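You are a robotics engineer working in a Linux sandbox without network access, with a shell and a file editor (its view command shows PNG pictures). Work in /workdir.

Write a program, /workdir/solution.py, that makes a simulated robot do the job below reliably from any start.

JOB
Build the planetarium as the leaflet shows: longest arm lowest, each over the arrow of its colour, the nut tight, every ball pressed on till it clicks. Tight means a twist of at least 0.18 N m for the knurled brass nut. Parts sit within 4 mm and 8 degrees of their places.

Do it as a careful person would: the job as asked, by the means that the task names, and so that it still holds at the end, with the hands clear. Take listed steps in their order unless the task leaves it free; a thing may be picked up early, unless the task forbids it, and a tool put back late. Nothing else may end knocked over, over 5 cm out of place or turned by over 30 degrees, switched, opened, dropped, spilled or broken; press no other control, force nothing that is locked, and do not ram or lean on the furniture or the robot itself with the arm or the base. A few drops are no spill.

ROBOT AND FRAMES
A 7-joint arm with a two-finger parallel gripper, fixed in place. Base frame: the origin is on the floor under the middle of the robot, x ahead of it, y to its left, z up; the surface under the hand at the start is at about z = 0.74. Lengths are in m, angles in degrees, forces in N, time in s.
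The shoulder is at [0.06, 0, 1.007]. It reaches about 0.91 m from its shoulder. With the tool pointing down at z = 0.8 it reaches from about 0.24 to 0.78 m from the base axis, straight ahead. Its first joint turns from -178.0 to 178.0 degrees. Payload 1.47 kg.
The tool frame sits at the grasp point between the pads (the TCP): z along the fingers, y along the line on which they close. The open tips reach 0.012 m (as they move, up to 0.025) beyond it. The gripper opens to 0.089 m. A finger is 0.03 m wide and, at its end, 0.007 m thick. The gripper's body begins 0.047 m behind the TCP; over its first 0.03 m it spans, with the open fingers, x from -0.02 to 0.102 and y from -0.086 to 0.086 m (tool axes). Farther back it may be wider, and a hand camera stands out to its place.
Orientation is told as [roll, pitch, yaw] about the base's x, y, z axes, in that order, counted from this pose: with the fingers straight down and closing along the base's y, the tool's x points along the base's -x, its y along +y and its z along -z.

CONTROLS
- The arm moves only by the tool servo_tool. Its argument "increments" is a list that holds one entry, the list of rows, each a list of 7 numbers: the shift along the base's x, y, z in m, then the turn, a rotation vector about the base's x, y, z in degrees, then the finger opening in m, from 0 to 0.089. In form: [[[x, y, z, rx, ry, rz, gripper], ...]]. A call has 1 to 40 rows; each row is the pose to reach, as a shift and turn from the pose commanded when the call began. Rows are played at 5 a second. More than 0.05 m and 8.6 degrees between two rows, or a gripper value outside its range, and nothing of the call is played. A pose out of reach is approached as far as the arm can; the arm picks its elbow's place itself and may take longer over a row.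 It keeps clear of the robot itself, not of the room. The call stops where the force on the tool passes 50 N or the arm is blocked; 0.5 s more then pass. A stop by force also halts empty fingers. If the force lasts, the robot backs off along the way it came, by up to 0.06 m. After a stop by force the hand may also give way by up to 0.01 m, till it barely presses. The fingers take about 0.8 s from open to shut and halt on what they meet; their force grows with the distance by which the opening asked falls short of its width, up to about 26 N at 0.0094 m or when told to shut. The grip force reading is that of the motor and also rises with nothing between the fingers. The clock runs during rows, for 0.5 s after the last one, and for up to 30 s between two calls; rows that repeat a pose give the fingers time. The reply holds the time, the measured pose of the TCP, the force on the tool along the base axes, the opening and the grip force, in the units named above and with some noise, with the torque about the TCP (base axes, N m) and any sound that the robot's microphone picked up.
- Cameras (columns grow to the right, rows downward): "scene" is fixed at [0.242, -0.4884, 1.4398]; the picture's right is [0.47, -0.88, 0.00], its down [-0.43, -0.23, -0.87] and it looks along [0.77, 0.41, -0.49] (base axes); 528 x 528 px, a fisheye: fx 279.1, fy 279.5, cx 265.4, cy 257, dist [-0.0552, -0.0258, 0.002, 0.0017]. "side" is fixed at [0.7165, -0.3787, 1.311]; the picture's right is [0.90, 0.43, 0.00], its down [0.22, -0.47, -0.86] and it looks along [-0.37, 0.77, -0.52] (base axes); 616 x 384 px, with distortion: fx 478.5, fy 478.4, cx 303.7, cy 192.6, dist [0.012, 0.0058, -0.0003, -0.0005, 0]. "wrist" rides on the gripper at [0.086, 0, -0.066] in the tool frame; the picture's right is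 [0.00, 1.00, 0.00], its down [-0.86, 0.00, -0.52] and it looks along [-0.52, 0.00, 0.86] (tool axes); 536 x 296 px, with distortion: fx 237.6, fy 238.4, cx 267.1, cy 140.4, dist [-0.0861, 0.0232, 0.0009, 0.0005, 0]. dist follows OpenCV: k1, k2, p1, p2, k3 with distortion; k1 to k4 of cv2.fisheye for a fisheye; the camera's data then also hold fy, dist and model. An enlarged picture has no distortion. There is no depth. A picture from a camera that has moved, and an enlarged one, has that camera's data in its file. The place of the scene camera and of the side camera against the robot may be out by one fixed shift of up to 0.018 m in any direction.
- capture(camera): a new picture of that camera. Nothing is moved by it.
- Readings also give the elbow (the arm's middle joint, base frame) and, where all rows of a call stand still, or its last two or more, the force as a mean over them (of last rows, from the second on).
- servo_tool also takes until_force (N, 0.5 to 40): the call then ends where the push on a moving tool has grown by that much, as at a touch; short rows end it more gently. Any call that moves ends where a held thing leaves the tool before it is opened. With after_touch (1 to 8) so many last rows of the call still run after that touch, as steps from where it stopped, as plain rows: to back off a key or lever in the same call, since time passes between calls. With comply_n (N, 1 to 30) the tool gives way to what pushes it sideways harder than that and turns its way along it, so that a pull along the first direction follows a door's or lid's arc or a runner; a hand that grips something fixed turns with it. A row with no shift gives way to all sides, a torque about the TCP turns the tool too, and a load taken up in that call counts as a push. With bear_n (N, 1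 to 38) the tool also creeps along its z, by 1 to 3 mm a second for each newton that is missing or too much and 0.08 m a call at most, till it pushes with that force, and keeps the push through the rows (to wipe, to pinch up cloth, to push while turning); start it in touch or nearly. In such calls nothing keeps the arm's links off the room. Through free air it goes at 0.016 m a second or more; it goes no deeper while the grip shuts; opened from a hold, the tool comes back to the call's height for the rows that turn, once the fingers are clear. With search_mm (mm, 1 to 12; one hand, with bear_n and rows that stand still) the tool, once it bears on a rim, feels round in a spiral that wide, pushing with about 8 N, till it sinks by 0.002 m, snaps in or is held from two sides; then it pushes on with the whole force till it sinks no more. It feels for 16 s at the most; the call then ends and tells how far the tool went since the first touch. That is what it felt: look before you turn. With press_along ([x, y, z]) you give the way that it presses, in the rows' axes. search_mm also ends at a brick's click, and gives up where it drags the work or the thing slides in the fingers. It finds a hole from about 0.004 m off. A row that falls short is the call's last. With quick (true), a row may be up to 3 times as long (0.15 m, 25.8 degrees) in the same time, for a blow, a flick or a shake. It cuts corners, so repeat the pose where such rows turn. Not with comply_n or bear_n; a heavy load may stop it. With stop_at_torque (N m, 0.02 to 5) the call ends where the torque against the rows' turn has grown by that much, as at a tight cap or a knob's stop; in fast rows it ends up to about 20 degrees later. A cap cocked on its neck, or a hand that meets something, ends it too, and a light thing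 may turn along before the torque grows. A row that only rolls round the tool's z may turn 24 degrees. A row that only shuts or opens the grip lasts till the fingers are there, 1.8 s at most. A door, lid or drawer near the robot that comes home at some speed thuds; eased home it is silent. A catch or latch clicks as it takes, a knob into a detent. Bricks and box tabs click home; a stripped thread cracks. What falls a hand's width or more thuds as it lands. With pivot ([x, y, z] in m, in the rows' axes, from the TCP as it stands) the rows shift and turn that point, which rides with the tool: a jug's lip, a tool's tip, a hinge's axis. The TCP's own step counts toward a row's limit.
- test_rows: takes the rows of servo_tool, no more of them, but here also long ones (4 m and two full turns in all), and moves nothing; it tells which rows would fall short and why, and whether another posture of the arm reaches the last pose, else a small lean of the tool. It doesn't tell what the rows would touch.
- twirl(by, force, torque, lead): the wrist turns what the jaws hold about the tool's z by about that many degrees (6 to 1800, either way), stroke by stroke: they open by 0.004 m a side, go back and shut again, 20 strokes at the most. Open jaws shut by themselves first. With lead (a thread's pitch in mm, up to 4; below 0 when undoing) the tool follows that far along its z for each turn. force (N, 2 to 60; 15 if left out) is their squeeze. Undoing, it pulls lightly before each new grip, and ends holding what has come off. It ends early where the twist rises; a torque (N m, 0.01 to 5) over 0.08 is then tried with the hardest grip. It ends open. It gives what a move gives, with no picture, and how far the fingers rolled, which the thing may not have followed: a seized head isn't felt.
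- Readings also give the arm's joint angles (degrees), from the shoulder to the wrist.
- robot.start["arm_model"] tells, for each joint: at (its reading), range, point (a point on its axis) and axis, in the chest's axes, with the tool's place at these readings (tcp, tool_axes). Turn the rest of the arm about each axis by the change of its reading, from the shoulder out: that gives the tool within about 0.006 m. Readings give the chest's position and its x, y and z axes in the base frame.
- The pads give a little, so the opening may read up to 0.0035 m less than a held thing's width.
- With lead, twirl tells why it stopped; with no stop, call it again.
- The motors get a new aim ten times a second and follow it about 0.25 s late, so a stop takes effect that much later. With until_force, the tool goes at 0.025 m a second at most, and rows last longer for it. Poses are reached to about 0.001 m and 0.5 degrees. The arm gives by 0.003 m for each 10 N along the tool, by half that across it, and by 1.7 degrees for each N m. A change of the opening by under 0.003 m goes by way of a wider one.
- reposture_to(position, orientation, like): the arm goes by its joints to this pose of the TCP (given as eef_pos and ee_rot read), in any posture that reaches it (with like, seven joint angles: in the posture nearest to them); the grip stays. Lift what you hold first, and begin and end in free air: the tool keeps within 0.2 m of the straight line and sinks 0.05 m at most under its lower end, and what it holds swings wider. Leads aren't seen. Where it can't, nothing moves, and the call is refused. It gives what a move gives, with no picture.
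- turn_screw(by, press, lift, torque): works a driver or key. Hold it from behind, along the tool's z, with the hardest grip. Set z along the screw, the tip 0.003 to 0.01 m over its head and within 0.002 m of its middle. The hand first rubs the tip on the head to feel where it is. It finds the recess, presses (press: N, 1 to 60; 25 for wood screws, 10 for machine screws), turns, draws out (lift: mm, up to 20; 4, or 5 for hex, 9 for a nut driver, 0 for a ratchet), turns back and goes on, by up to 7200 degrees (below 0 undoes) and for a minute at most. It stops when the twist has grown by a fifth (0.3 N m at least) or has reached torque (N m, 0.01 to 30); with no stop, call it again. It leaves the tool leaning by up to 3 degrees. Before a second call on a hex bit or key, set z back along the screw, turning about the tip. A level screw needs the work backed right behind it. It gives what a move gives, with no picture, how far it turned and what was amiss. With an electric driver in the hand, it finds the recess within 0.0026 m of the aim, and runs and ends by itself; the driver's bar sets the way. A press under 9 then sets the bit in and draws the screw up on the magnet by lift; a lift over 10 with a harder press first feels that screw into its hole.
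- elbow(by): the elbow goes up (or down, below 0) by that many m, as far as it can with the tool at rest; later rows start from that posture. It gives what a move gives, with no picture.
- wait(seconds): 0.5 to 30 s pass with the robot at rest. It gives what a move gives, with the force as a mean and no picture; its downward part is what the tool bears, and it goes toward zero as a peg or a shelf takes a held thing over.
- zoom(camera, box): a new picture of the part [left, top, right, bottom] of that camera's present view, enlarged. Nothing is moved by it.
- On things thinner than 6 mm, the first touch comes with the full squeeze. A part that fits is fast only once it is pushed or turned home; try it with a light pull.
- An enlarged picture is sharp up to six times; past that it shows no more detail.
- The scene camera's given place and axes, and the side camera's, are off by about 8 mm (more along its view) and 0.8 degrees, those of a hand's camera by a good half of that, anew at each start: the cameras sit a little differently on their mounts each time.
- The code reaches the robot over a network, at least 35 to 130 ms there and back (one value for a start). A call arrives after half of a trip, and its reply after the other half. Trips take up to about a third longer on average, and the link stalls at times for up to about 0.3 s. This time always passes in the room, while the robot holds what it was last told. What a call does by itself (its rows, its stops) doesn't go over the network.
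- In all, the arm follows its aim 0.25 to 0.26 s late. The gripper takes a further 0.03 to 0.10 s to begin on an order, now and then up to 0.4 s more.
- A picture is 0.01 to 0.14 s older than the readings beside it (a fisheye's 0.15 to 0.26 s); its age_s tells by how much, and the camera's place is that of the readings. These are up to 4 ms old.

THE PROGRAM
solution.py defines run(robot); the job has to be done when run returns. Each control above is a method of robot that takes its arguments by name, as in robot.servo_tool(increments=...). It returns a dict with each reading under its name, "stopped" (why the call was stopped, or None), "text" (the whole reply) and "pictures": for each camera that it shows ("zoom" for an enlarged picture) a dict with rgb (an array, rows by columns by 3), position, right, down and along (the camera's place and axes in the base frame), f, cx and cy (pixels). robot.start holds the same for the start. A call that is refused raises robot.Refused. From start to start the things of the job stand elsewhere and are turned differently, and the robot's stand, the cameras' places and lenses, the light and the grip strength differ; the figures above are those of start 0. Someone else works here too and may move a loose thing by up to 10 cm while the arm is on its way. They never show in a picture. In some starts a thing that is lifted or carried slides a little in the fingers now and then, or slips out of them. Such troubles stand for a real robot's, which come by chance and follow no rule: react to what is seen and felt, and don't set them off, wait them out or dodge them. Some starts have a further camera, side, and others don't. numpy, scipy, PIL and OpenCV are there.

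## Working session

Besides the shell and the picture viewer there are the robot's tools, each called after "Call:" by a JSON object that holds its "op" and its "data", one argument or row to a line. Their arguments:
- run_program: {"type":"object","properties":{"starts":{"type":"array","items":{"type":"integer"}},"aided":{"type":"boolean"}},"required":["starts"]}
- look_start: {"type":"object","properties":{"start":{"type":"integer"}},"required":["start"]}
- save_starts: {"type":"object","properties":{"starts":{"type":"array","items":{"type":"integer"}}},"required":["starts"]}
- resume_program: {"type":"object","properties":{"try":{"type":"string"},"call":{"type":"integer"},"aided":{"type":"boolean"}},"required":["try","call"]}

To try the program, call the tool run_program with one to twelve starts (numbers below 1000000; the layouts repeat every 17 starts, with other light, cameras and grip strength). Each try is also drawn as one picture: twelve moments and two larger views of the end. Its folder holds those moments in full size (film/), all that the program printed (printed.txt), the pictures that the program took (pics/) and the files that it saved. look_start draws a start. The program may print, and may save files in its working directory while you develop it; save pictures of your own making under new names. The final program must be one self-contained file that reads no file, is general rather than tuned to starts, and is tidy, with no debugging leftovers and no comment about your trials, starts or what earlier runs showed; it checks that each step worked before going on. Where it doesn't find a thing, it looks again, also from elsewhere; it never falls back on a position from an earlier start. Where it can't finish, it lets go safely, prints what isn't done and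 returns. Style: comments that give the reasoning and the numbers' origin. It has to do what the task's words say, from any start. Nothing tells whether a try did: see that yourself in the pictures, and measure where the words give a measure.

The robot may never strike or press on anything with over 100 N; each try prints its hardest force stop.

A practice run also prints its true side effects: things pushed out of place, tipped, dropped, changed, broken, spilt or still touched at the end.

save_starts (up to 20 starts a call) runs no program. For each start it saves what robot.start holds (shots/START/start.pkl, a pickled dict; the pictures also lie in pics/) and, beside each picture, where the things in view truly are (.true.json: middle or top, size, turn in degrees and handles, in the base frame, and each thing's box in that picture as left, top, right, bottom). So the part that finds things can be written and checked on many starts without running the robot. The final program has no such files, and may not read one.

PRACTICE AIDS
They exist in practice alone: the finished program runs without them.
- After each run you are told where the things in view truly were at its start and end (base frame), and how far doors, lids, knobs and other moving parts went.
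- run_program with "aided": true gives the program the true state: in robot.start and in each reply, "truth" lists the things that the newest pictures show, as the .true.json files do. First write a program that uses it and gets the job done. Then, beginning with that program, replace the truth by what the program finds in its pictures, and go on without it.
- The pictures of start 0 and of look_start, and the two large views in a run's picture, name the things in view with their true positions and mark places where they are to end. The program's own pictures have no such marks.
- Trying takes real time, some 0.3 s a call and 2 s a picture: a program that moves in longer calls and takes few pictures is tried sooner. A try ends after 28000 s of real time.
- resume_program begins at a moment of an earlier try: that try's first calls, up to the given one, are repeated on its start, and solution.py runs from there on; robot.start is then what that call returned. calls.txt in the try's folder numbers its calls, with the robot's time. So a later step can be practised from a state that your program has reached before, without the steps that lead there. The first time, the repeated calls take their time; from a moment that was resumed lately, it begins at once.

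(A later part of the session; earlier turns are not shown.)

```bash
cd /workdir; cat src/55_look.py
```

```text
class Lookout(Scene):
    """Close looks at single things."""

    def others(self, part):
        return [thing for thing in self.room.things.values()
                if thing is not part and (thing.pose is not None or thing.grip is not None)]

    def loose(self):
        return [part for part in self.parts if not part.seated and part.grip is None]

    def neighbours(self, part, spheres):
        """The other loose parts with their distances from the spheres, the nearest first."""
        gaps = {other: (norm(spheres[:, None, :3] - other.spheres()[:, :3]) - spheres[:, 3:] - other.spheres()[:, 3]).min()
                for other in self.loose() if other is not part and other.pose is not None}
        return sorted(gaps.items(), key=lambda item: item[1])

    def picture(self, part, margin=8):
        """An enlarged picture of a part, wherever it is."""
        T = part.pose if part.grip is None else self.hand.pose @ part.grip
        standing = isinstance(part, Arm) and part.grip is None and tilt_of(T) < 20
        points = part.beads[part.beads[:, 2] < 20] if standing else part.beads
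        if part.grip is not None and isinstance(part, Arm):
            points = points[norm(apply(part.grip, points[:, :3])) < 60]
        return self.camera.frame(apply(T, points[:, :3]), margin + points[:, 3].max())

    def hidden(self, tools, targets, size, skip):
        """For each tool pose, how much of a target of that size is hidden: 0 if none, 1 at its middle."""
        spheres = self.room.spheres(skip)
        spheres = spheres[spheres[:, 2] + spheres[:, 3] > min(targets[0][2] + 5, 1000)]
        free = []
        for T, target in zip(tools, targets):
            sight = apply(T, self.camera.mount[:3, 3]) - target
            along = np.clip((spheres[:, :3] - target) @ sight / (sight @ sight), 0.1, 1)
            free.append((norm(spheres[:, :3] - target - along[:, None] * sight) - spheres[:, 3]).min())
        return np.maximum(0, 1 - np.array(free) / size)

    def vantage(self, target, size, views, skip=()):
        """Go to the best of the views (cost, distance, yaw, lean, up) of a thing of that size.
        The more of it is hidden, the worse the view. The yaw taken, or None."""
        hand, room = self.hand, self.room
        poses = np.array([self.camera.viewpoint(target, *view[1:]) for view in views])
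        joints, ok = hand.chain.solve(poses)
        costs = np.array([view[0] for view in views]) + hand.chain.strain(joints) / 2
        costs += np.abs(joints - hand.joints).max(1) / 100
        costs += 5 * self.hidden(poses, [target] * len(poses), size, skip)
        tries = 0
        for i in np.argsort(costs):
            if ok[i] and room.clearance(poses[i], OPEN, load=room.load)[0] >= 25 and room.arm_clearance(joints[i])[0] >= 15:
                if room.travel(poses[i], OPEN):
                    return views[i][2]
                tries += 1
                if tries == 4:
                    break
        return None

    def look_down_on(self, place, size, skip=(), distance=330):
        """From 330 mm, a picture holds all that lies within a shove (100 mm) of the place."""
        views = [(abs(lean - 12) / 20 + extra / 60, distance + extra, yaw, lean, up) for yaw in np.arange(0, 360, 20)
                 for lean, up in ((12, 10), (24, 6), (-4, 10), (-20, 10)) for extra in (0, 60)]
        if self.vantage(place, size, views, skip) is None:
            return None
        return self.camera.frame(place + circle(125), 0)

    def look_aslant(self, part, distance=210):
        """Go to a close view of a part, from another side than the present one."""
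        now = bearing(-self.hand.pose[:3, 0])
        views = [(max(0, 100 - abs(wrap(yaw - now))) / 15 + extra / 80 + abs(lean + 8) / 30, distance + extra, yaw, lean, 0)
                 for yaw in np.arange(0, 360, 20) for lean in (-8, 10, -22) for extra in (0, 70, 140)]
        self.vantage(part.spheres()[:, :3].mean(0), part.top[0], views, [part.name, "post"])

    def confirm(self, part, views, reach=0., least=0.5):
        """Refine the pose of a loose part that is within reach of it; False if its edges are not there."""
        T = snap(part, part.pose, views[-1], reach) if reach else part.pose
        sigma = 3, 3, 2 if isinstance(part, (Ball, Ring)) else 0.7, 0.2, 0.2, 2 * isinstance(part, Arm) + 0.01
        T, share = fit(part, T, views, sigma, 2.5, self.others(part))
        log("confirm", part.name, share, T[:3, 3], T[:3, 3] - part.pose[:3, 3], rotvec(T[:3, :3] @ part.pose[:3, :3].T))
        if share > least:
            part.pose, part.merit = T, 1.
        return share > least

    def stands(self, part, views):
        """Whether the part stands upright near its place. Sheen can blot out a third of its edges,
        but a toppled part may fit that well from one side, so a poor fit gets a second view."""
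        if self.confirm(part, views, 6, 0.65):
            return True
        if not self.confirm(part, views, 6):
            return False
        self.look_aslant(part, 260)
        views.append(self.picture(part, 14))
        return self.confirm(part, views, least=0.55)

    def review(self, view):
        """Check the loose parts that should show in a view. Seek in it those that don't, and the doubtful ones."""
        if view.inside(view.pixels(self.chart.pose[:3, 3])):
            self.measure_chart(view)
        gone = [part for part in self.loose() if part.pose is None or part.merit < 0.45 or (
            view.inside(view.pixels(part.pose[:3, 3]), 20)
            and fit(part, part.pose, [view], (3, 3, 2, 0.2, 0.2, 2), 3, self.others(part))[1] < 0.35)]
        log("review", [part.name for part in gone])
        if gone:
            self.locate(gone, self.merge([view]), (0.45,))

    def rummage(self, part, views):
        """(merit, pose) for the ways in which a part may lie in the views, in any attitude, the best first."""
        others, found = self.others(part), []
        part.oriented = False
        guesses = Tint(part, views, [thing for thing in others if thing.merit > 0.4], self.room).guesses(
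            24 if isinstance(part, Nut) else 10)
        for score, T in guesses:
            if score > max(0.05, 0.7 * guesses[0][0]) and not (norm(part.ruled_out[:, :3] - T[:3, 3]) < 5).any():
                seen = [view for view in views if view.inside(view.pixels(apply(T, part.beads[:, :3]))).mean() > 0.5]
                T, share = fit(part, T, seen[-3:], (2, 2, 2, 4, 4, 4), 2.5, others)
                log("   guess", part.name, T[:3, 3], tilt_of(T), "score", score, "share", share)
                # An arm's outline, seen from several sides, is proof enough where its tint is dull.
                found.append((share * max(score / 0.35, 0.75 * (isinstance(part, Arm) and 1 < len(seen) == len(views))), T))
        return sorted(found, key=lambda entry: -entry[0])

    def untangle(self, part, view):
        """Find a part that may lie anyhow in a view, and measure it from two more sides. The views, or None."""
        views = [view]
        while True:
            merit, T = (self.rummage(part, views) + [(0, None)])[0]
            log("untangle", part.name, len(views), merit)
            if merit < 0.2 + 0.07 * len(views):
                return None
            # A ball's stub is sought later, and a nut that is nearly upright is quite so.
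            level = isinstance(part, Ball) or isinstance(part, Nut) and tilt_of(T) < 10
            part.pose = pose(place=T[:3, 3]) if level else T
            if len(views) == 3:
                part.merit = 1.
                return views
            self.look_aslant(part, 260)
            views.append(self.camera.frame(part.spheres()[:, :3], 25 + part.top[0] / 2))

    def inspect(self, part):
        """Close views of a part that is at or near its supposed place, or None."""
        last, ball = part.spheres()[:, :3].mean(0), isinstance(part, Ball)
        view = self.look_down_on(last, part.top[0], [part.name])
        if view is None:
            return None
        self.review(view)
        if ball or not part.tumbled:
            if norm(part.spheres()[:, :3].mean(0) - last) > 40:
                self.look_down_on(part.spheres()[:, :3].mean(0), part.top[0], [part.name])
            views = [self.picture(part, 14)]
            if self.orient(part, views) if ball else self.stands(part, views):
                return views
        views = self.untangle(part, view)
        return views if views and (not ball or self.orient(part, views)) else None

    def seek(self, part, views, least):
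        """Give a lost part its likeliest place in the views of a sweep, and leads."""
        self.locate([part], self.merge(views), (least,))
        if part.pose is None or part.merit < 0.6:
            for merit, T in self.rummage(part, views)[:1]:
                if merit > least + 0.1:
                    part.leads = [part.pose] * (part.pose is not None) + list(part.leads)
                    part.pose, part.merit, part.tumbled = T, 0., True

    def find(self, part):
        """Close views of a loose part, wherever it has got to. If it is not where it was,
        it is sought near by, then at its leads, then all over the table from two heights."""
        sweeps = [(None, {})] * (part.pose is not None) + [(self.whole_table(), {})] + [
            (self.whole_table() + 7, dict(out=out, height=330)) for out in (400, 680)]
        while True:
            if part.pose is not None:
                last = part.pose[:3, 3]
                views = self.inspect(part)
                if views:
                    part.ruled_out, part.tumbled = Part.ruled_out, False
                    for other, gap in self.neighbours(part, part.spheres()):
                        if gap < -5 and other.merit < 1:        # it was mistaken for this one
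                            other.pose = None
                    return views
                part.ruled_out = np.vstack([part.ruled_out, with_radius(part.pose[:3, 3], 5)])
                part.pose = None
            if part.leads and len(sweeps) < 4:
                part.pose, part.merit = part.leads.pop(0), 0.
            elif sweeps:
                azimuths, where = sweeps.pop(0)
                views = self.sweep(self.azimuth(last) + np.array([-14, 0, 14]) if azimuths is None else azimuths, **where)
                if views:
                    self.seek(part, views, 0.4 if azimuths is None else 0.2)
            else:
                part.ruled_out = Part.ruled_out
                raise Impasse("it was not found")

    def stub(self, ball, views, ways, doubt=0.):
        """The likeliest of the ways for the stub to point, and the evidence for it, less its doubt."""
        T = ball.pose if ball.grip is None else views[0].tool @ ball.grip
        evidence = sum(stub_evidence(ball, view, apply(inverse(view.eye), T[:3, 3]), ways @ view.eye[:3, :3],
                                     self.others(ball)) for view in views) - doubt
        return ways[evidence.argmax()], evidence.max()

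    def orient(self, ball, views):
        """Find a ball's centre and its stub, from slanting views that are added to views.
        A ball on its stub stands higher than one that has tipped over, whose stub shows
        from some side; a faint sign of it is followed up from there. False if there is no such ball."""
        for ball.oriented in (True, False):
            if self.confirm(ball, views, 8):
                break
        else:
            return False
        ball.oriented, yaws, guess = False, [], None
        while not ball.oriented and len(yaws) < 6:
            sides = np.arange(0, 360, 15)
            dull = sum(np.maximum(0, (110 if guess is None else 50) - np.abs(wrap(sides - yaw))) for yaw in yaws) / 15
            dull += 0 * sides if guess is None else np.abs(wrap(sides - bearing(-guess))) / 30
            options = [(cost + extra / 80 + abs(lean + 14) / 40, 190 + extra, yaw, lean, up) for yaw, cost in zip(sides, dull)
                       for lean, up in ((-14, -10), (-30, 6), (-4, -10)) for extra in (0, 70, 150)]
            yaws.append(self.vantage(ball.pose[:3, 3], ball.top[0] + 5, options, [ball.name]))
            if yaws[-1] is None:
                break
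            views.append(self.picture(ball, 6))
            ball.pose, share = fit(ball, ball.pose, views, (3, 3, 3, 0.01, 0.01, 0.01), 3, self.others(ball))
            if share < 0.3:
                return False
            way, evidence = self.stub(ball, views, directions(np.degrees(0.6 / ball.depth)))
            centre = ball.pose[:3, 3]
            spare = centre[2] - self.room.ground(centre) - ball.depth
            log("orient", ball.name, share, "spare", spare, "tilt", angle_between(way, -Z), bearing(way), "evidence", evidence)
            if spare > -1.3 and (evidence < 14 or angle_between(way, -Z) < 15):
                way, ball.oriented = -Z, True
            elif len(yaws) > 1:
                agreed = guess is not None and angle_between(way, guess) < 10
                ball.oriented = evidence > (16 - 2 * len(yaws) if agreed else 14)
            ball.pose, guess = pose(swing(-Z, way), centre), way if evidence > 5 else None
        if not ball.oriented:
            raise Trouble("it was not seen which way its stub points")
        return True

    def chart_picture(self):
        return self.camera.frame(apply(self.chart.pose, circle(80, CHART)), 5)

    def measure_chart(self, view=None):
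        """Measure the base from where the hand is; False if it is not seen at or near its place."""
        chart, view = self.chart, view or self.chart_picture()
        for reach in (0, 14):
            T = snap(chart, chart.pose, view, reach) if reach else chart.pose
            T, share = fit(chart, T, [view], (4, 4, 0.1, 0.01, 0.01, 3), 4, self.others(chart))
            log("chart", share, T[:3, 3], T[:3, 3] - chart.pose[:3, 3], rotvec(T[:3, :3] @ chart.pose[:3, :3].T))
            if share > 0.7:
                self.move_model(T)
                return True
        return False

    def watch_model(self):
        """Measure the base from above, and seek it if someone has moved it."""
        for attempt in range(3):
            if attempt:
                self.find_chart(attempt - 1)
            model = [name for name, thing in self.room.things.items() if thing.seated or thing is self.post]
            self.look_down_on(apply(self.chart.pose, CHART * Z), 60, model, 360)
            if self.measure_chart():
                return
        raise Trouble("the base could not be measured")

    def measure_model(self, part):
        """Measure where the seat for a part is now; False if it is not seen. The base slides
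        easily, and the square hole's play lets an arm point up to 2 degrees off its arrow."""
        wide = self.chart_picture()
        seen = self.measure_chart(wide)
        if isinstance(part, Ball):
            carrier = self.carrier(part)
            # The close view tells where the pin is across the line of sight; the beam tells how far off it is.
            close = self.camera.frame(apply(carrier.pose, carrier.pins[part.colour] - 8 * Z), 20)
            sigma = (0.3, 0.3, 0.5, 0.3, 0.3, np.degrees(1.3 / carrier.length) if isinstance(carrier, Arm) else 0.01)
            T, share = fit(carrier, carrier.pose, [wide, close], sigma, 5, self.others(carrier), carrier.pose[:3, :3])
            log("arm", carrier.name, share, (inverse(carrier.pose) @ T)[:3, 3], rotvec(carrier.pose[:3, :3].T @ T[:3, :3]), "pin", apply(T, carrier.pins[part.colour]) - apply(carrier.pose, carrier.pins[part.colour]))
            if share > 0.6:
                carrier.pose, seen = T, True
        return seen

    def carrier(self, ball):
        return self.nut if ball.colour == "sun" else self.arms["green" if ball.colour == "moon" else ball.colour]

    def measure_grip(self, part):
        """Measure how the part sits in the fingers; False if it is not seen there. One picture
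        tells little of the distance, so this relies on the part sliding only downward."""
        view, grip = self.picture(part), part.grip
        down = -view.tool[2, :3]
        axes = np.column_stack([unit(np.cross(Y, down)), Y, down])
        sigma = (0.2, 0.5, 2, 0.5, 0.7, 1.5 * isinstance(part, Arm) + 0.01)
        best = 0
        # An arm may have turned as it slid. A ball may have pivoted, so it is also tried without its stub.
        for turn, part.oriented, slid in product(either_way(5, 10) if isinstance(part, Arm) else [0],
                                                 (True, False)[:1 + isinstance(part, Ball)], (0, 4, -3, 8)):
            if best < (0.6 if turn else 0.85):
                G, share = fit_in_hand(part, nudged(grip, np.array([0, 0, slid, 0, 0, turn]), axes), view, sigma, 3, axes)
                if share > best + (0.15 if part.oriented else 0.25):
                    part.grip, best = G, share
        if isinstance(part, Ball):
            before = -(view.tool @ part.grip)[:3, 2]
            ways = directions(np.degrees(0.25 / part.depth), before, 30)
            way, evidence = self.stub(part, [view], ways, angle_between(ways, before) / 2)
            log("stub in hand", angle_between(way, before), evidence)
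            if evidence > 6:
                part.grip[:3, :3] = swing(-part.grip[:3, 2], way @ view.tool[:3, :3]) @ part.grip[:3, :3]
            part.oriented = True
        G = part.grip
        log("grip", part.name, best, G[:3, 3], (G[:3, 3] - grip[:3, 3]) @ axes, rotvec(G[:3, :3] @ grip[:3, :3].T), self.hand.gap)
        # A hub in the fingers' shade shows few edges.
        seen = best > (0.37 if isinstance(part, Arm) else 0.45)
        self.hold(part, G if seen else grip)
        return seen

    def hold(self, part, grip):
        part.pose, part.grip = None, grip
        self.room.load = moved(grip, part.beads)

    def unhold(self, part):
        part.pose, part.grip = self.hand.pose @ part.grip, None
        self.room.load = None
```

```bash
cd /workdir; grep -n "orange arm\|white arm\|Trouble\|did not\|not found" runs/026_start137/out.txt | cut -c1-200 | sed -n 1,140p
```

```text
21:[77 71s]    cand orange arm [483.11 531.37 740.18] 0.98 0.78 0.86
24:[77 71s]    cand white arm [ 66.31 514.76 747.22] 0.92 0.62 0.87
60:[77 71s] found orange arm [483.11 531.37 740.18] -67.33 0.88
63:[77 71s] found white arm [ 66.31 514.76 747.22] -45.09 0.76
91:[81 96s] fenced orange arm 142.49 False
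94:[81 96s] fenced white arm 268.54 False
180:[168 268s] confirm orange arm 0.92 [483.08 531.51 740.08] [-0.03  0.14 -0.1 ] [-0.01  0.05  0.2 ]
181:[168 268s] plan orange arm True 3.28 0.07 28 42.0 42 [ 0.   -0.   26.13] lean -0.0
183:[171 280s] confirm orange arm 1.0 [483.28 531.02 739.49] [ 0.2  -0.5  -0.59] [ 0.04 -0.   -0.13]
184:[171 280s] confirm orange arm 0.98 [483.13 531.38 739.92] [-0.15  0.36  0.43] [0.05 0.05 0.02]
189:[178 292s] TROUBLE orange arm it did not come up
191:[182 298s] review ['orange arm', 'orange planet']
192:[182 298s]    cand orange arm [480.82 530.99 740.45] 0.97 0.79 0.92
197:[182 298s] found orange arm [480.82 530.99 740.45] -67.05 0.89
198:[182 298s]    guess orange arm [471.41 380.52 774.26] 93.58 score 0.19 share 0.39
199:[182 298s]    guess orange arm [453.08 381.18 754.23] 105.41 score 0.19 share 0.44
200:[182 298s]    guess orange arm [495.13 358.85 772.07] 93.14 score 0.17 share 0.36
201:[182 298s]    guess orange arm [502.19 346.69 767.53] 89.3 score 0.15 share 0.36
202:[182 298s]    guess orange arm [411.89 382.47 751.48] 81.83 score 0.15 share 0.31
203:[182 298s] untangle orange arm 1 0.24
204:[194 311s]    cand orange arm [480.63 530.73 740.39] 0.99 0.61 0.89
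205:[194 311s] found orange arm [480.63 530.73 740.39] -67.06 0.81
212:[197 315s]    guess orange arm [451.36 382.05 754.18] 107.1 score 0.2 share 0.48
213:[197 315s]    guess orange arm [470.99 382.18 777.57] 95.01 score 0.19 share 0.42
214:[197 315s]    guess orange arm [492.76 352.42 757.96] 95.6 score 0.18 share 0.37
215:[197 315s]    guess orange arm [497.9  356.45 775.33] 93.47 score 0.16 share 0.38
216:[197 315s]    guess orange arm [410.6  383.34 753.2 ] 82.89 score 0.15 share 0.34
217:[197 315s] untangle orange arm 1 0.27
218:[200 325s]    guess orange arm [438.26 378.24 754.42] 83.19 score 0.19 share 0.35
219:[200 325s]    guess orange arm [519.46 317.84 751.9 ] 4.41 score 0.16 share 0.37
220:[200 325s]    guess orange arm [453.73 370.12 753.78] 85.04 score 0.16 share 0.27
221:[200 325s]    guess orange arm [420.36 381.45 753.5 ] 82.44 score 0.15 share 0.33
222:[200 325s]    guess orange arm [460.79 370.94 752.45] 24.33 score 0.14 share 0.27
223:[200 325s]    guess orange arm [523.83 289.37 776.81] 84.36 score 0.14 share 0.38
224:[200 325s]    guess orange arm [495.16 354.68 766.57] 99.29 score 0.14 share 0.35
225:[200 325s] untangle orange arm 2 0.28
231:[246 370s]    cand orange arm [481.26 531.14 740.26] 1.0 0.59 0.85
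232:[246 370s] found orange arm [481.26 531.14 740.26] -67.1 0.81
240:[249 378s]    guess orange arm [480.28 529.83 749.52] 29.19 score 0.27 share 0.57
241:[249 378s]    guess orange arm [522.7  428.44 741.3 ] 17.71 score 0.24 share 0.59
242:[249 378s]    guess orange arm [487.52 530.11 762.05] 110.78 score 0.23 share 0.59
243:[249 378s]    guess orange arm [481.7  530.59 751.78] 152.03 score 0.22 share 0.42
244:[249 378s]    guess orange arm [526.26 434.25 753.25] 144.8 score 0.2 share 0.35
245:[249 378s] untangle orange arm 1 0.43
246:[252 388s]    guess orange arm [478.5  529.17 747.91] 41.18 score 0.17 share 0.42
247:[252 388s] untangle orange arm 2 0.31
254:[294 424s]    cand orange arm [481.25 530.8  739.97] 1.0 0.56 0.83
255:[294 424s]    cand orange arm [481.49 530.92 739.82] 0.95 0.44 0.76
256:[294 424s] found orange arm [481.25 530.8  739.97] -67.05 0.79
265:[298 436s]    guess orange arm [517.19 441.82 748.02] 56.28 score 0.22 share 0.33
266:[298 436s]    guess orange arm [480.74 531.96 755.22] 157.33 score 0.22 share 0.56
267:[298 436s]    guess orange arm [517.2  445.08 745.04] 35.74 score 0.22 share 0.32
268:[298 436s] untangle orange arm 1 0.35
270:[301 447s] untangle orange arm 2 0
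282:[301 447s] TROUBLE orange arm it was not found
285:[346 488s]    cand orange arm [480.96 530.71 740.23] 0.96 0.78 0.86
286:[346 488s] found orange arm [480.96 530.71 740.23] -67.13 0.87
294:[349 496s]    guess orange arm [489.9  358.28 761.16] 92.55 score 0.19 share 0.49
295:[349 496s]    guess orange arm [478.23 529.86 753.46] 36.87 score 0.19 share 0.66
296:[349 496s]    guess orange arm [492.3  368.97 780.1 ] 87.43 score 0.18 share 0.39
297:[349 496s]    guess orange arm [480.11 530.7  754.85] 155.2 score 0.17 share 0.77
298:[349 496s]    guess orange arm [471.93 377.21 778.54] 95.56 score 0.16 share 0.45
299:[349 496s]    guess orange arm [411.37 383.43 755.65] 82.33 score 0.15 share 0.34
300:[349 496s]    guess orange arm [478.58 523.77 766.27] 113.94 score 0.15 share 0.57
301:[349 496s]    guess orange arm [532.67 433.18 755.58] 156.43 score 0.14 share 0.28
302:[349 496s] untangle orange arm 1 0.37
303:[352 506s]    guess orange arm [481.06 530.94 739.95] 0.61 score 0.26 share 0.97
304:[352 506s]    guess orange arm [478.76 530.09 742.85] 34.03 score 0.23 share 0.61
305:[352 506s]    guess orange arm [524.27 429.97 740.41] 11.95 score 0.19 share 0.41
306:[352 506s]    guess orange arm [487.22 357.27 758.76] 97.57 score 0.19 share 0.42
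307:[352 506s] untangle orange arm 2 0.73
308:[355 517s]    guess orange arm [481.02 530.88 739.77] 0.38 score 0.26 share 0.98
309:[355 517s]    guess orange arm [474.71 368.39 753.21] 3.67 score 0.19 share 0.39
310:[355 517s]    guess orange arm [488.18 359.88 764.07] 87.43 score 0.19 share 0.39
311:[355 517s]    guess orange arm [483.72 366.57 764.18] 86.03 score 0.18 share 0.43
312:[355 517s]    guess orange arm [445.19 384.58 753.77] 95.74 score 0.18 share 0.38
313:[355 517s] untangle orange arm 3 0.74
314:[355 517s] plan orange arm True 3.3 0.23 28 42.0 42 [ 0.05  0.   26.47] lean 0.0
315:[358 534s] confirm orange arm 1.0 [481.28 530.51 739.36] [ 0.26 -0.37 -0.41] [-0.   -0.02 -0.06]
316:[358 534s] confirm orange arm 0.98 [481.09 530.85 739.78] [-0.19  0.34  0.42] [-0.   -0.01  0.03]
320:[368 550s] grip orange arm 0.93 [-0.17  0.24 27.17] [-0.14  0.23 -0.15] [-0.01  0.53 -0.21] 27.9
326:[381 566s] check orange arm 0.93 [ 0.07 -0.13  0.58] [ 0.06  0.37 -0.03]
376:[442 667s] confirm white arm 0.94 [ 66.47 514.82 746.82] [ 0.15  0.06 -0.4 ] [ 0.07 -0.03  0.2 ]
377:[442 667s] plan white arm True 3.12 0.86 28 42.0 42 [-0.    0.   27.91] lean -0.0
379:[445 680s] confirm white arm 0.96 [ 66.95 514.47 746.17] [ 0.48 -0.36 -0.65] [-0.02 -0.02 -0.16]
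380:[445 680s] confirm white arm 0.96 [ 66.61 514.9  745.5 ] [-0.34  0.43 -0.67] [ 0.03 -0.02  0.05]
385:[453 692s] TROUBLE white arm it did not come up
386:[457 698s] review ['white arm', 'orange planet']
387:[457 698s]    cand white arm [ 66.42 513.69 746.22] 0.9 0.63 0.86
388:[457 698s]    cand white arm [129.65 272.64 740.25] 0.41 0.36 0.51
393:[457 698s] found white arm [ 66.42 513.69 746.22] -42.53 0.75
394:[457 698s] lead white arm 0.27 [129.65 272.64 740.25]
395:[457 698s]    guess white arm [ -2.82 736.21 741.6 ] 14.34 score 0.3 share 0.18
396:[457 698s]    guess white arm [  4.82 726.31 760.33] 97.3 score 0.28 share 0.16
397:[457 698s]    guess white arm [-12.72 704.94 764.53] 107.03 score 0.26 share 0.16
398:[457 698s]    guess white arm [-24.83 698.87 754.56] 91.65 score 0.25 share 0.2
399:[457 698s]    guess white arm [-27.95 703.42 754.86] 119.8 score 0.24 share 0.16
400:[457 698s]    guess white arm [135.73 312.97 755.09] 148.63 score 0.23 share 0.24
401:[457 698s]    guess white arm [134.41 324.76 754.33] 99.41 score 0.23 share 0.31
402:[457 698s]    guess white arm [135.27 329.75 766.92] 100.54 score 0.23 share 0.26
403:[457 698s]    guess white arm [171.4  290.37 757.75] 98.43 score 0.21 share 0.27
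404:[457 698s] untangle white arm 1 0.2
405:[469 710s]    cand white arm [-298.69  937.51  740.11] 0.4 0.34 0.86
406:[469 710s]    cand white arm [ 63.64 378.71 740.15] 0.22 0.32 0.46
407:[469 710s]    guess white arm [149.67 887.7  744.59] 21.36 score 0.29 share 0.16
408:[469 710s]    guess white arm [156.01 894.79 743.07] 21.95 score 0.28 share 0.14
409:[469 710s]    guess white arm [-51.88 684.59 744.41] 32.24 score 0.27 share 0.15
410:[469 710s]    guess white arm [123.33 867.64 740.18] 14.71 score 0.26 share 0.15
411:[469 710s]    guess white arm [122.43 850.91 755.81] 106.5 score 0.25 share 0.14
412:[469 710s]    guess white arm [120.01 853.1  762.56] 156.2 score 0.25 share 0.22
413:[469 710s]    guess white arm [-89.58 654.04 740.59] 12.38 score 0.23 share 0.12
414:[469 710s]    guess white arm [ 32.36 761.98 755.57] 107.22 score 0.23 share 0.16
415:[469 710s]    guess white arm [-82.9  648.98 758.  ] 114.49 score 0.22 share 0.15
416:[469 710s]    guess white arm [-91.72 642.74 755.26] 121.07 score 0.21 share 0.14
417:[472 720s] review ['white arm', 'orange planet']
418:[472 720s]    cand white arm [142.85 238.73 740.21] 0.28 0.25 0.56
419:[472 720s]    cand white arm [194.85 254.66 740.26] 0.4 0.23 0.31
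420:[472 720s]    cand white arm [180.55 245.36 740.19] 0.51 0.23 0.4
421:[472 720s]    cand white arm [101.77 446.09 748.86] 0.41 0.2 0.41
426:[472 720s]    guess white arm [104.45 341.14 748.52] 48.98 score 0.28 share 0.14
427:[472 720s]    guess white arm [105.61 339.25 751.43] 45.54 score 0.27 share 0.13
428:[472 720s]    guess white arm [138.83 303.94 744.02] 30.49 score 0.24 share 0.08
429:[472 720s]    guess white arm [137.34 308.96 756.08] 135.81 score 0.24 share 0.12
430:[472 720s]    guess white arm [138.19 308.06 755.  ] 135.98 score 0.23 share 0.12
431:[472 720s]    guess white arm [ 95.76 336.82 754.97] 158.9 score 0.22 share 0.05
432:[472 720s]    guess white arm [150.56 295.18 756.65] 137.37 score 0.21 share 0.12
433:[472 720s] untangle white arm 1 0.11
438:[517 754s]    cand white arm [ 57.05 512.72 746.39] 0.42 0.3 0.62
439:[517 754s]    cand white arm [ 66.76 513.62 747.14] 0.94 0.3 0.81
440:[517 754s]    cand white arm [ 914.12 -499.29  740.25] 0.19 0.29 0.38
441:[517 754s] found white arm [ 66.76 513.62 747.14] -42.28 0.58
442:[517 754s]    guess white arm [ 927.58 -261.84  744.16] 30.94 score 0.23 share 0.38
443:[517 754s]    guess white arm [ 937.09 -250.85  745.85] 39.94 score 0.22 share 0.27
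444:[517 754s]    guess white arm [ 913.99 -267.97  757.28] 135.97 score 0.21 share 0.48
445:[517 754s]    guess white arm [ 965.78 -215.12  762.61] 145.68 score 0.2 share 0.39
446:[517 754s]    guess white arm [ 939.33 -257.06  755.57] 137.18 score 0.19 share 0.19
447:[517 754s]    guess white arm [ 925.27 -272.83  756.85] 138.04 score 0.18 share 0.31
448:[517 754s]    guess white arm [ 977.37 -191.9   767.39] 141.86 score 0.17 share 0.35
449:[517 754s]    guess white arm [ 944.35 -251.04  755.14] 135.02 score 0.17 share 0.26
457:[521 780s]    guess white arm [114.48 335.17 743.55] 27.03 score 0.35 share 0.43
```

```bash
cd /workdir; cat src/70_job.py src/90_run.py
```

```text
# ------------------------------------------------------------------ taking and setting down

class Handler(Planner):

    def go(self, goal, opening=None, rest=2):
        if not self.room.travel(goal, opening, rest):
            raise Trouble("the hand did not get there")

    def lower(self, goal, force, step=5, **options):
        """Down until the goal is reached or the push has grown by force. How many mm are missing."""
        self.hand.line(goal, step, until_force=force, rest=2, **options)
        log("  lower", self.hand.pose[:3, 3] - goal[:3, 3], self.hand.force)
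        return self.hand.pose[2, 3] - goal[2, 3]

    def back_off(self, height, opening=None, back=0):
        """Open the fingers, if asked, then go straight up and back along them."""
        hand = self.hand
        if opening is not None:
            hand.grip(opening)
        top = shifted(hand.aim, height * Z)
        return hand.play(paced(hand.aim, top, 16) + paced(top, shifted(top, -back * top[:3, 2]), 16))

    def holding(self):
        """The pads give by up to 3.5 mm; empty fingers close by 10 mm or more."""
        return -6 < self.hand.gap - self.width < 2.5

    def take(self, part, grasp, views):
        hand = self.hand
        before = part.pose
        self.go(shifted(grasp.tool, grasp.rise * Z), grasp.opening)
        part.tumbled = True         # should this fail, it is measured anew from all sides
        close = self.picture(part)
        if not (self.confirm(part, [close], 4) and self.confirm(part, views + [close])):
            raise Trouble("it is no longer there")
        tool = part.pose @ inverse(before) @ grasp.tool if isinstance(part, Arm) else shifted(grasp.tool, (part.pose - before)[:3, 3])
        tool[:3, :3] = swing(tool[:3, 2], grasp.tool[:3, 2]) @ tool[:3, :3]
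        over = shifted(tool, min(grasp.rise, 22) * Z)
        hand.line(over, 12, rest=2)
        hand.settle(over, 0.8)
        if self.lower(tool, 5) > 3:
            # Whatever it was, the next grip keeps off it.
            tips = corners(-9, 9, -hand.gap / 2 - 4, hand.gap / 2 + 4, *[finger_reach(hand.gap) + 3] * 2)
            self.bumps.enter(with_radius(apply(hand.pose, tips), 7))
            hand.line(over, 12)
            raise Trouble("the fingers met something on the way down")
        hand.settle(tool, 0.5, 3)
        log("  at grasp", hand.pose[:3, 3] - tool[:3, 3], hand.force)
        hand.grip(max(grasp.width - 12, 0))
        log("  shut", hand.gap, hand.force)
        self.width = grasp.width
        if not self.holding():
            self.back_off(grasp.rise, grasp.opening)
            raise Trouble("the fingers did not close on it")
        grip = inverse(hand.pose) @ part.pose
        # The fingers have drawn it to their middle.
        grip[1, 3] = (inverse(tool) @ part.pose)[1, 3]
        self.hold(part, grip)
        self.bumps.clear()
        # No part weighs more than 1 N. One that pulls back is fast on something, which must stay down.
        low, top = hand.aim, shifted(hand.aim, grasp.rise * Z)
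        if not hand.play(paced(low, shifted(low, 6 * Z), 2) + paced(shifted(low, 6 * Z), top, 6), until_force=5):
            if self.holding() and hand.pose[2, 3] < top[2, 3] - 3:
                self.lower(low, 8, step=2)
                self.unhold(part)
                self.back_off(grasp.rise, grasp.opening)
        if part.grip is None or not self.holding():
            raise Trouble("it did not come up")

    def set_down(self, part):
        hand = self.hand
        self.measure_grip(part)
        T, opening = self.parking(part, self.width)
        if T is None:
            raise Trouble("there is no place to set it down")
        tool = T @ inverse(part.grip)
        self.go(shifted(tool, 30 * Z))
        hand.line(shifted(tool, 5 * Z), 12)
        self.lower(shifted(tool, -3 * Z), 2.5, step=1)
        self.unhold(part)
        part.tumbled = tilt_of(T) > 1
        self.back_off(42, opening)

    def held(self):
        return next((part for part in self.parts if part.grip is not None), None)

    def recover(self, trouble, subject):
        """Report a trouble. If the fingers have lost their part, it will be sought where it has fallen."""
        print(f"{subject.name}: {trouble}")
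        log("TROUBLE", subject.name, trouble)
        self.hand.wait(1)
        part = self.held()
        if part and not self.holding():
            self.unhold(part)
            place = part.pose[:3, 3]
            if norm((place - self.seat(part)[:3, 3])[:2]) < 4:      # it may have dropped into its place
                self.back_off(30, self.width + 8)
                if not isinstance(part, (Ball, Nut)) and self.check(part):
                    return
            part.tumbled = True
            part.pose, part.merit = self.lying(part, place, bearing(part.pose[:3, 0])), 0.

    def move_aside(self, part):
        """Put a part in a freer place; False if it can't be gripped."""
        views = self.find(part)
        grasp = self.any_grip(part, self.picks(part))
        if grasp is not None:
            self.take(part, grasp, views)
            self.set_down(part)
        return grasp is not None

    def make_room(self, part, T):
        """Forget what the fingers have met, or else move the nearest neighbour that the part has in that pose."""
        if len(self.bumps.beads):
            return self.bumps.clear()
        return any(self.move_aside(other) for other, gap in self.neighbours(part, moved(T, part.beads)) if gap < 75)

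    def fetch(self, part):
        """Take the part in a grip that can seat it, by way of other grips if need be."""
        for regrips in range(5):
            views = self.find(part)
            picks = self.picks(part)
            # An arm that has toppled is stood up first, as it is measured best when it lies flat.
            cost, grasp = self.plan(part, [] if isinstance(part, Arm) and tilt_of(part.pose) > 8 else picks)
            direct = grasp is not None and cost < picks[0].cost + (12 if isinstance(part, Arm) else 8) + 3 * regrips
            # If it has been set down upright in a free place and still no grip serves, its seat is blocked.
            if regrips and grasp is None and tilt_of(part.pose) < 8 and self.make_room(part, self.seat(part)):
                continue
            if not direct:
                grasp = self.any_grip(part, picks)
            if grasp is None:
                self.make_room(part, part.pose)
                raise Trouble("there is no room for the fingers round it")
            log("plan", part.name, direct, cost, grasp.cost, grasp.width, grasp.opening, grasp.rise, (inverse(grasp.tool) @ part.pose)[:3, 3], "lean", np.degrees(np.arcsin(grasp.tool[2, 0])))
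            self.take(part, grasp, views)
            if direct:
                return
            self.set_down(part)
        raise Impasse("no grip was found that could seat it")


# ------------------------------------------------------------------ the job

class Job(Handler):

    def survey(self):
        for attempt in range(4):
            self.find_chart(attempt)
            if self.calibrate():
                self.map_table()
                return self.watch_model()
        raise Trouble("the camera could not be measured on the star chart")

    def present(self, part):
        """Bring the held part just over its seat, measuring both on the way.
        Returns the tool pose that seats it, and the opening that will let it go."""
        hand, rise = self.hand, self.rise(part) + 4
        for _ in range(3):
            cost, seat, opening = self.placings(part, part.grip, self.width)
            if not np.isfinite(cost):
                self.set_down(part)
                raise Trouble("it can't be seated in this grip")
            planned, before = seat @ inverse(part.grip), self.seat(part)
            hover = approach(planned, rise, 24)[-1]
            self.go(hover, rest=3)
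            if not self.measure_grip(part):
                raise Trouble("it is not seen in the hand")
            if not self.measure_model(part):
                self.watch_model()
                # If it is where it was, it was only hidden from here.
                if apart(self.seat(part), before)[0] > 2:
                    continue
                self.go(hover, rest=3)
            now = self.seat(part)
            tool = (now if isinstance(part, Arm) else pose(seat[:3, :3], now[:3, 3])) @ inverse(part.grip)
            distance, angle = apart(tool, planned)
            # The way down was checked for the planned pose only.
            if distance < 7 and angle < (3 if isinstance(part, Nut) else 8):
                hand.line(shifted(tool, rise * Z), 8, rest=2)
                hand.settle(shifted(tool, rise * Z), 0.35)
                log("  over seat", hand.pose[:3, 3] - tool[:3, 3], apart(hand.pose, tool)[1])
                return tool, opening
        raise Trouble("it does not keep still in the hand")

    def withdraw(self, part, tool):
        """Lift a part that did not go home off its post or pin again, yielding sideways."""
        top = shifted(self.hand.aim, (tool[2, 3] + self.rise(part) + 6 - self.hand.aim[2, 3]) * Z)
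        self.hand.line(top, 5, comply_n=2, until_force=12)

    def leave(self, part, opening):
        """Let go of a part on its seat, draw back and see that it stayed there."""
        self.unhold(part)
        self.back_off(self.rise(part) + 4, opening, 24)
        if not self.check(part):
            raise Trouble("it did not stay in its place")

    def check(self, part):
        """Whether the part is seen in its place: well within the 4 mm and 8 degrees allowed."""
        self.measure_chart()
        seat = self.seat(part)
        part.pose, part.oriented = seat, True
        for attempt in range(3):
            if attempt:
                self.look_aslant(part)
            sigma = (0.4, 0.4, 2, 1, 1, 2) if isinstance(part, Arm) else (1, 1, 2, 3, 3, 0.01)
            T, share = fit(part, seat, [self.picture(part)], sigma, 2.5, self.others(part), seat[:3, :3])
            distance, angle = apart(T, seat)
            log("check", part.name, share, (inverse(seat) @ T)[:3, 3], rotvec(seat[:3, :3].T @ T[:3, :3]))
            if share > (0.35 if attempt else 0.5) and distance < 3 and angle < 6:
                # An arm may sag in its play till the nut levels it, so only its turn is kept.
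                turn = bearing((inverse(seat) @ T)[:3, 0]) * isinstance(part, Arm)
                part.pose, part.seated = seat @ pose(rot(turn * Z)), True
                return True
        return False

    def rub(self, part, radius, twist):
        """Circle a part that has caught on a rim, in a widening spiral and with a push of only
        3 N, which doesn't drag the base along, until it sinks where the hole is."""
        hand = self.hand
        T = hand.aim @ part.grip
        for steps in np.arange(1, 37).reshape(4, 9):
            sunk = (T - hand.aim @ part.grip)[2, 3]
            if sunk > 2.5:
                break
            places = T[:3, 3] + radius * (steps[:, None] / 36) ** 0.6 * heading(50. * steps) - sunk * Z
            turns = rot(twist * (np.sin(1.9 * steps) * np.minimum(1, steps / 12))[:, None] * Z) @ T[:3, :3]
            hand.play([pose(R, place) @ inverse(part.grip) for R, place in zip(turns, places)],
                      rest=0, bear_n=3, press_along=[0, 0, -1])
            log("  rubbed", (self.hand.pose @ part.grip - T)[:3, 3], self.hand.force)

    def thread(self, arm):
        """The hole has 0.2 mm of play a side, so the hand lets the post guide it. An arm caught on
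        the post's shoulder is 8 mm or more too high; one that is nearer has slid in the fingers."""
        hand = self.hand
        tool, opening = self.present(arm)
        for attempt in range(3):
            if attempt:
                self.rub(arm, 1.5, 2.5)
                hand.line(pose(tool[:3, :3], hand.aim[:3, 3]))
            missing = self.lower(shifted(hand.aim, (tool[2, 3] - 4 - hand.aim[2, 3]) * Z), 6, comply_n=1.5) - 4
            if not self.holding():
                raise Trouble("it slipped out of the fingers")
            if missing < 6:
                return self.leave(arm, opening)
        self.withdraw(arm, tool)
        if self.width < 20:     # held by its beam, it has pivoted, and a slanting hub jams
            self.set_down(arm)
        raise Trouble("it stuck on the post")

    def screw(self, nut):
        """Set the nut on the stud and turn it till the twist is half as much again as is asked for.
        The stud stands 8.5 mm over the arms and takes some six turns; a call makes up to three."""
        hand = self.hand
        tool, _ = self.present(nut)
        if not 5 < self.lower(shifted(tool, 4 * Z), 3, step=1.5) + 4 < 10.5:
            self.withdraw(nut, tool)
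            raise Trouble("it did not meet the stud")
        hold = (hand.pose - hand.pose @ nut.grip)[2, 3]
        self.unhold(nut)
        for _ in range(8):
            hand.twirl(by=1080, lead=1.25, torque=0.27)
            tight, turn = "torque" in hand.stopped, swing(hand.pose[:3, 2], -Z) @ hand.pose[:3, :3]
            height = self.gauge(nut, hand.pose[2, 3] - hold - 0.5)
            if tight and height < 1.5:
                self.back_off(40)
                nut.pose, nut.seated = self.seat(nut), True
                return
            tool = pose(turn, nut.pose[:3, 3] + hold * Z)
            if apart(hand.pose, tool)[0] > 15:
                self.go(shifted(tool, 40 * Z), 44)
            hand.line(tool, 5)
            if tight:       # it binds before it is down: ease it
                hand.twirl(by=-150, lead=-1.25)
        self.back_off(40, 44)
        raise Trouble("it did not screw down")

    def gauge(self, nut, guess):
        """How far over its seat the nut stands on the stud, as seen from here or else from other sides."""
        for attempt in range(3):
            if attempt == 1:
                self.back_off(40, 44)
            if attempt:
                self.look_aslant(nut)
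            self.measure_chart()
            seat = self.seat(nut)
            T = shifted(seat, np.clip(guess - seat[2, 3], 0, 9) * Z)
            nut.pose, share = fit(nut, T, [self.picture(nut, 20)], (0.3, 0.3, 3, 0.1, 0.1, 0.01), 3, self.others(nut))
            log("twirled", self.hand.gap, "guess", guess - seat[2, 3], "nut", nut.pose[2, 3] - seat[2, 3], share)
            if share > 0.5:
                return nut.pose[2, 3] - seat[2, 3]
        raise Trouble("it is not seen on the stud")

    def press(self, ball):
        """A ball snaps on at some 3 N. Rows of 1 mm keep the push from overshooting much.
        One that stops over half the pin's length (6 mm) short has missed the hole."""
        hand = self.hand
        tool, opening = self.present(ball)
        hand.heard = ""
        missing = self.lower(shifted(tool, -7 * Z), 8, step=1) - 7
        if not hand.heard_snap() and missing > 3 and self.holding():
            self.rub(ball, 2, 0)
        if not hand.heard_snap() and hand.pose[2, 3] - tool[2, 3] < 3:
            self.lower(shifted(hand.aim, -9 * Z), 14, step=1, comply_n=1)
        if not hand.heard_snap():
            self.withdraw(ball, tool)
            raise Trouble("it did not click")
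        self.leave(ball, opening)

    def lay(self, ring):
        """The planet's round top centres the ring, which has 0.5 mm of play a side.
        The push is so light that a graze may end it, so it is made twice if need be."""
        tool, opening = self.present(ring)
        if all(self.lower(shifted(tool, -1.5 * Z), 3, step=2, comply_n=1) > 1.5 + 5 for _ in range(2)):
            self.withdraw(ring, tool)
            raise Trouble("it did not go over the planet")
        self.leave(ring, opening)

    def fit_on(self, part):
        """Fetch and seat a part. After any trouble, go on from what the fingers and the camera tell."""
        action = {Arm: self.thread, Nut: self.screw, Ball: self.press, Ring: self.lay}[type(part)]
        impasses = 0
        for attempt in range(12):
            try:
                if self.held() and (self.held() is not part or attempt % 3 == 0):
                    self.set_down(self.held())
                if part.grip is None:
                    self.fetch(part)
                    checkpoint(self, "held " + part.name)
                action(part)
                checkpoint(self, part.name)
                return
            except (Trouble, self.hand.robot.Refused) as trouble:
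                self.recover(trouble, part)
                checkpoint(self, "trouble " + part.name)
                if part.seated:
                    return
                impasses += isinstance(trouble, Impasse)
                if impasses == 2:
                    break
        raise Trouble(f"the {part.name} could not be fitted")

    def empty_hand(self):
        for _ in range(3):
            part = self.held()
            try:
                if part:
                    self.set_down(part)
            except (Trouble, self.hand.robot.Refused) as trouble:
                self.recover(trouble, part)

    def clear_site(self):
        """Parts that the growing model would fence in are moved aside while there is room."""
        for part in self.parts[1:]:
            if not self.held() and part.pose is not None and self.fenced_in(part):
                try:
                    self.move_aside(part)
                except (Trouble, self.hand.robot.Refused) as trouble:
                    self.recover(trouble, part)
                    self.empty_hand()

    def finish(self):
        for part in self.parts:
            if not part.seated:
                self.fit_on(part)

    def stand_clear(self):
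        """Put down whatever is held, and take the hand up and away from the model."""
        self.empty_hand()
        self.room.travel(self.overhead(self.azimuth(self.hand.pose[:3, 3]), height=430))


def run(robot):
    job = Job(robot)
    try:
        job.survey()
        checkpoint(job, "survey")
        job.clear_site()
        checkpoint(job, "cleared")
        job.finish()
    except (Trouble, robot.Refused) as trouble:
        print(f"Stopped, as {trouble}. Not fitted:", ", ".join(part.name for part in job.parts if not part.seated))
    else:
        print("The planetarium is built.")
    job.stand_clear()
```

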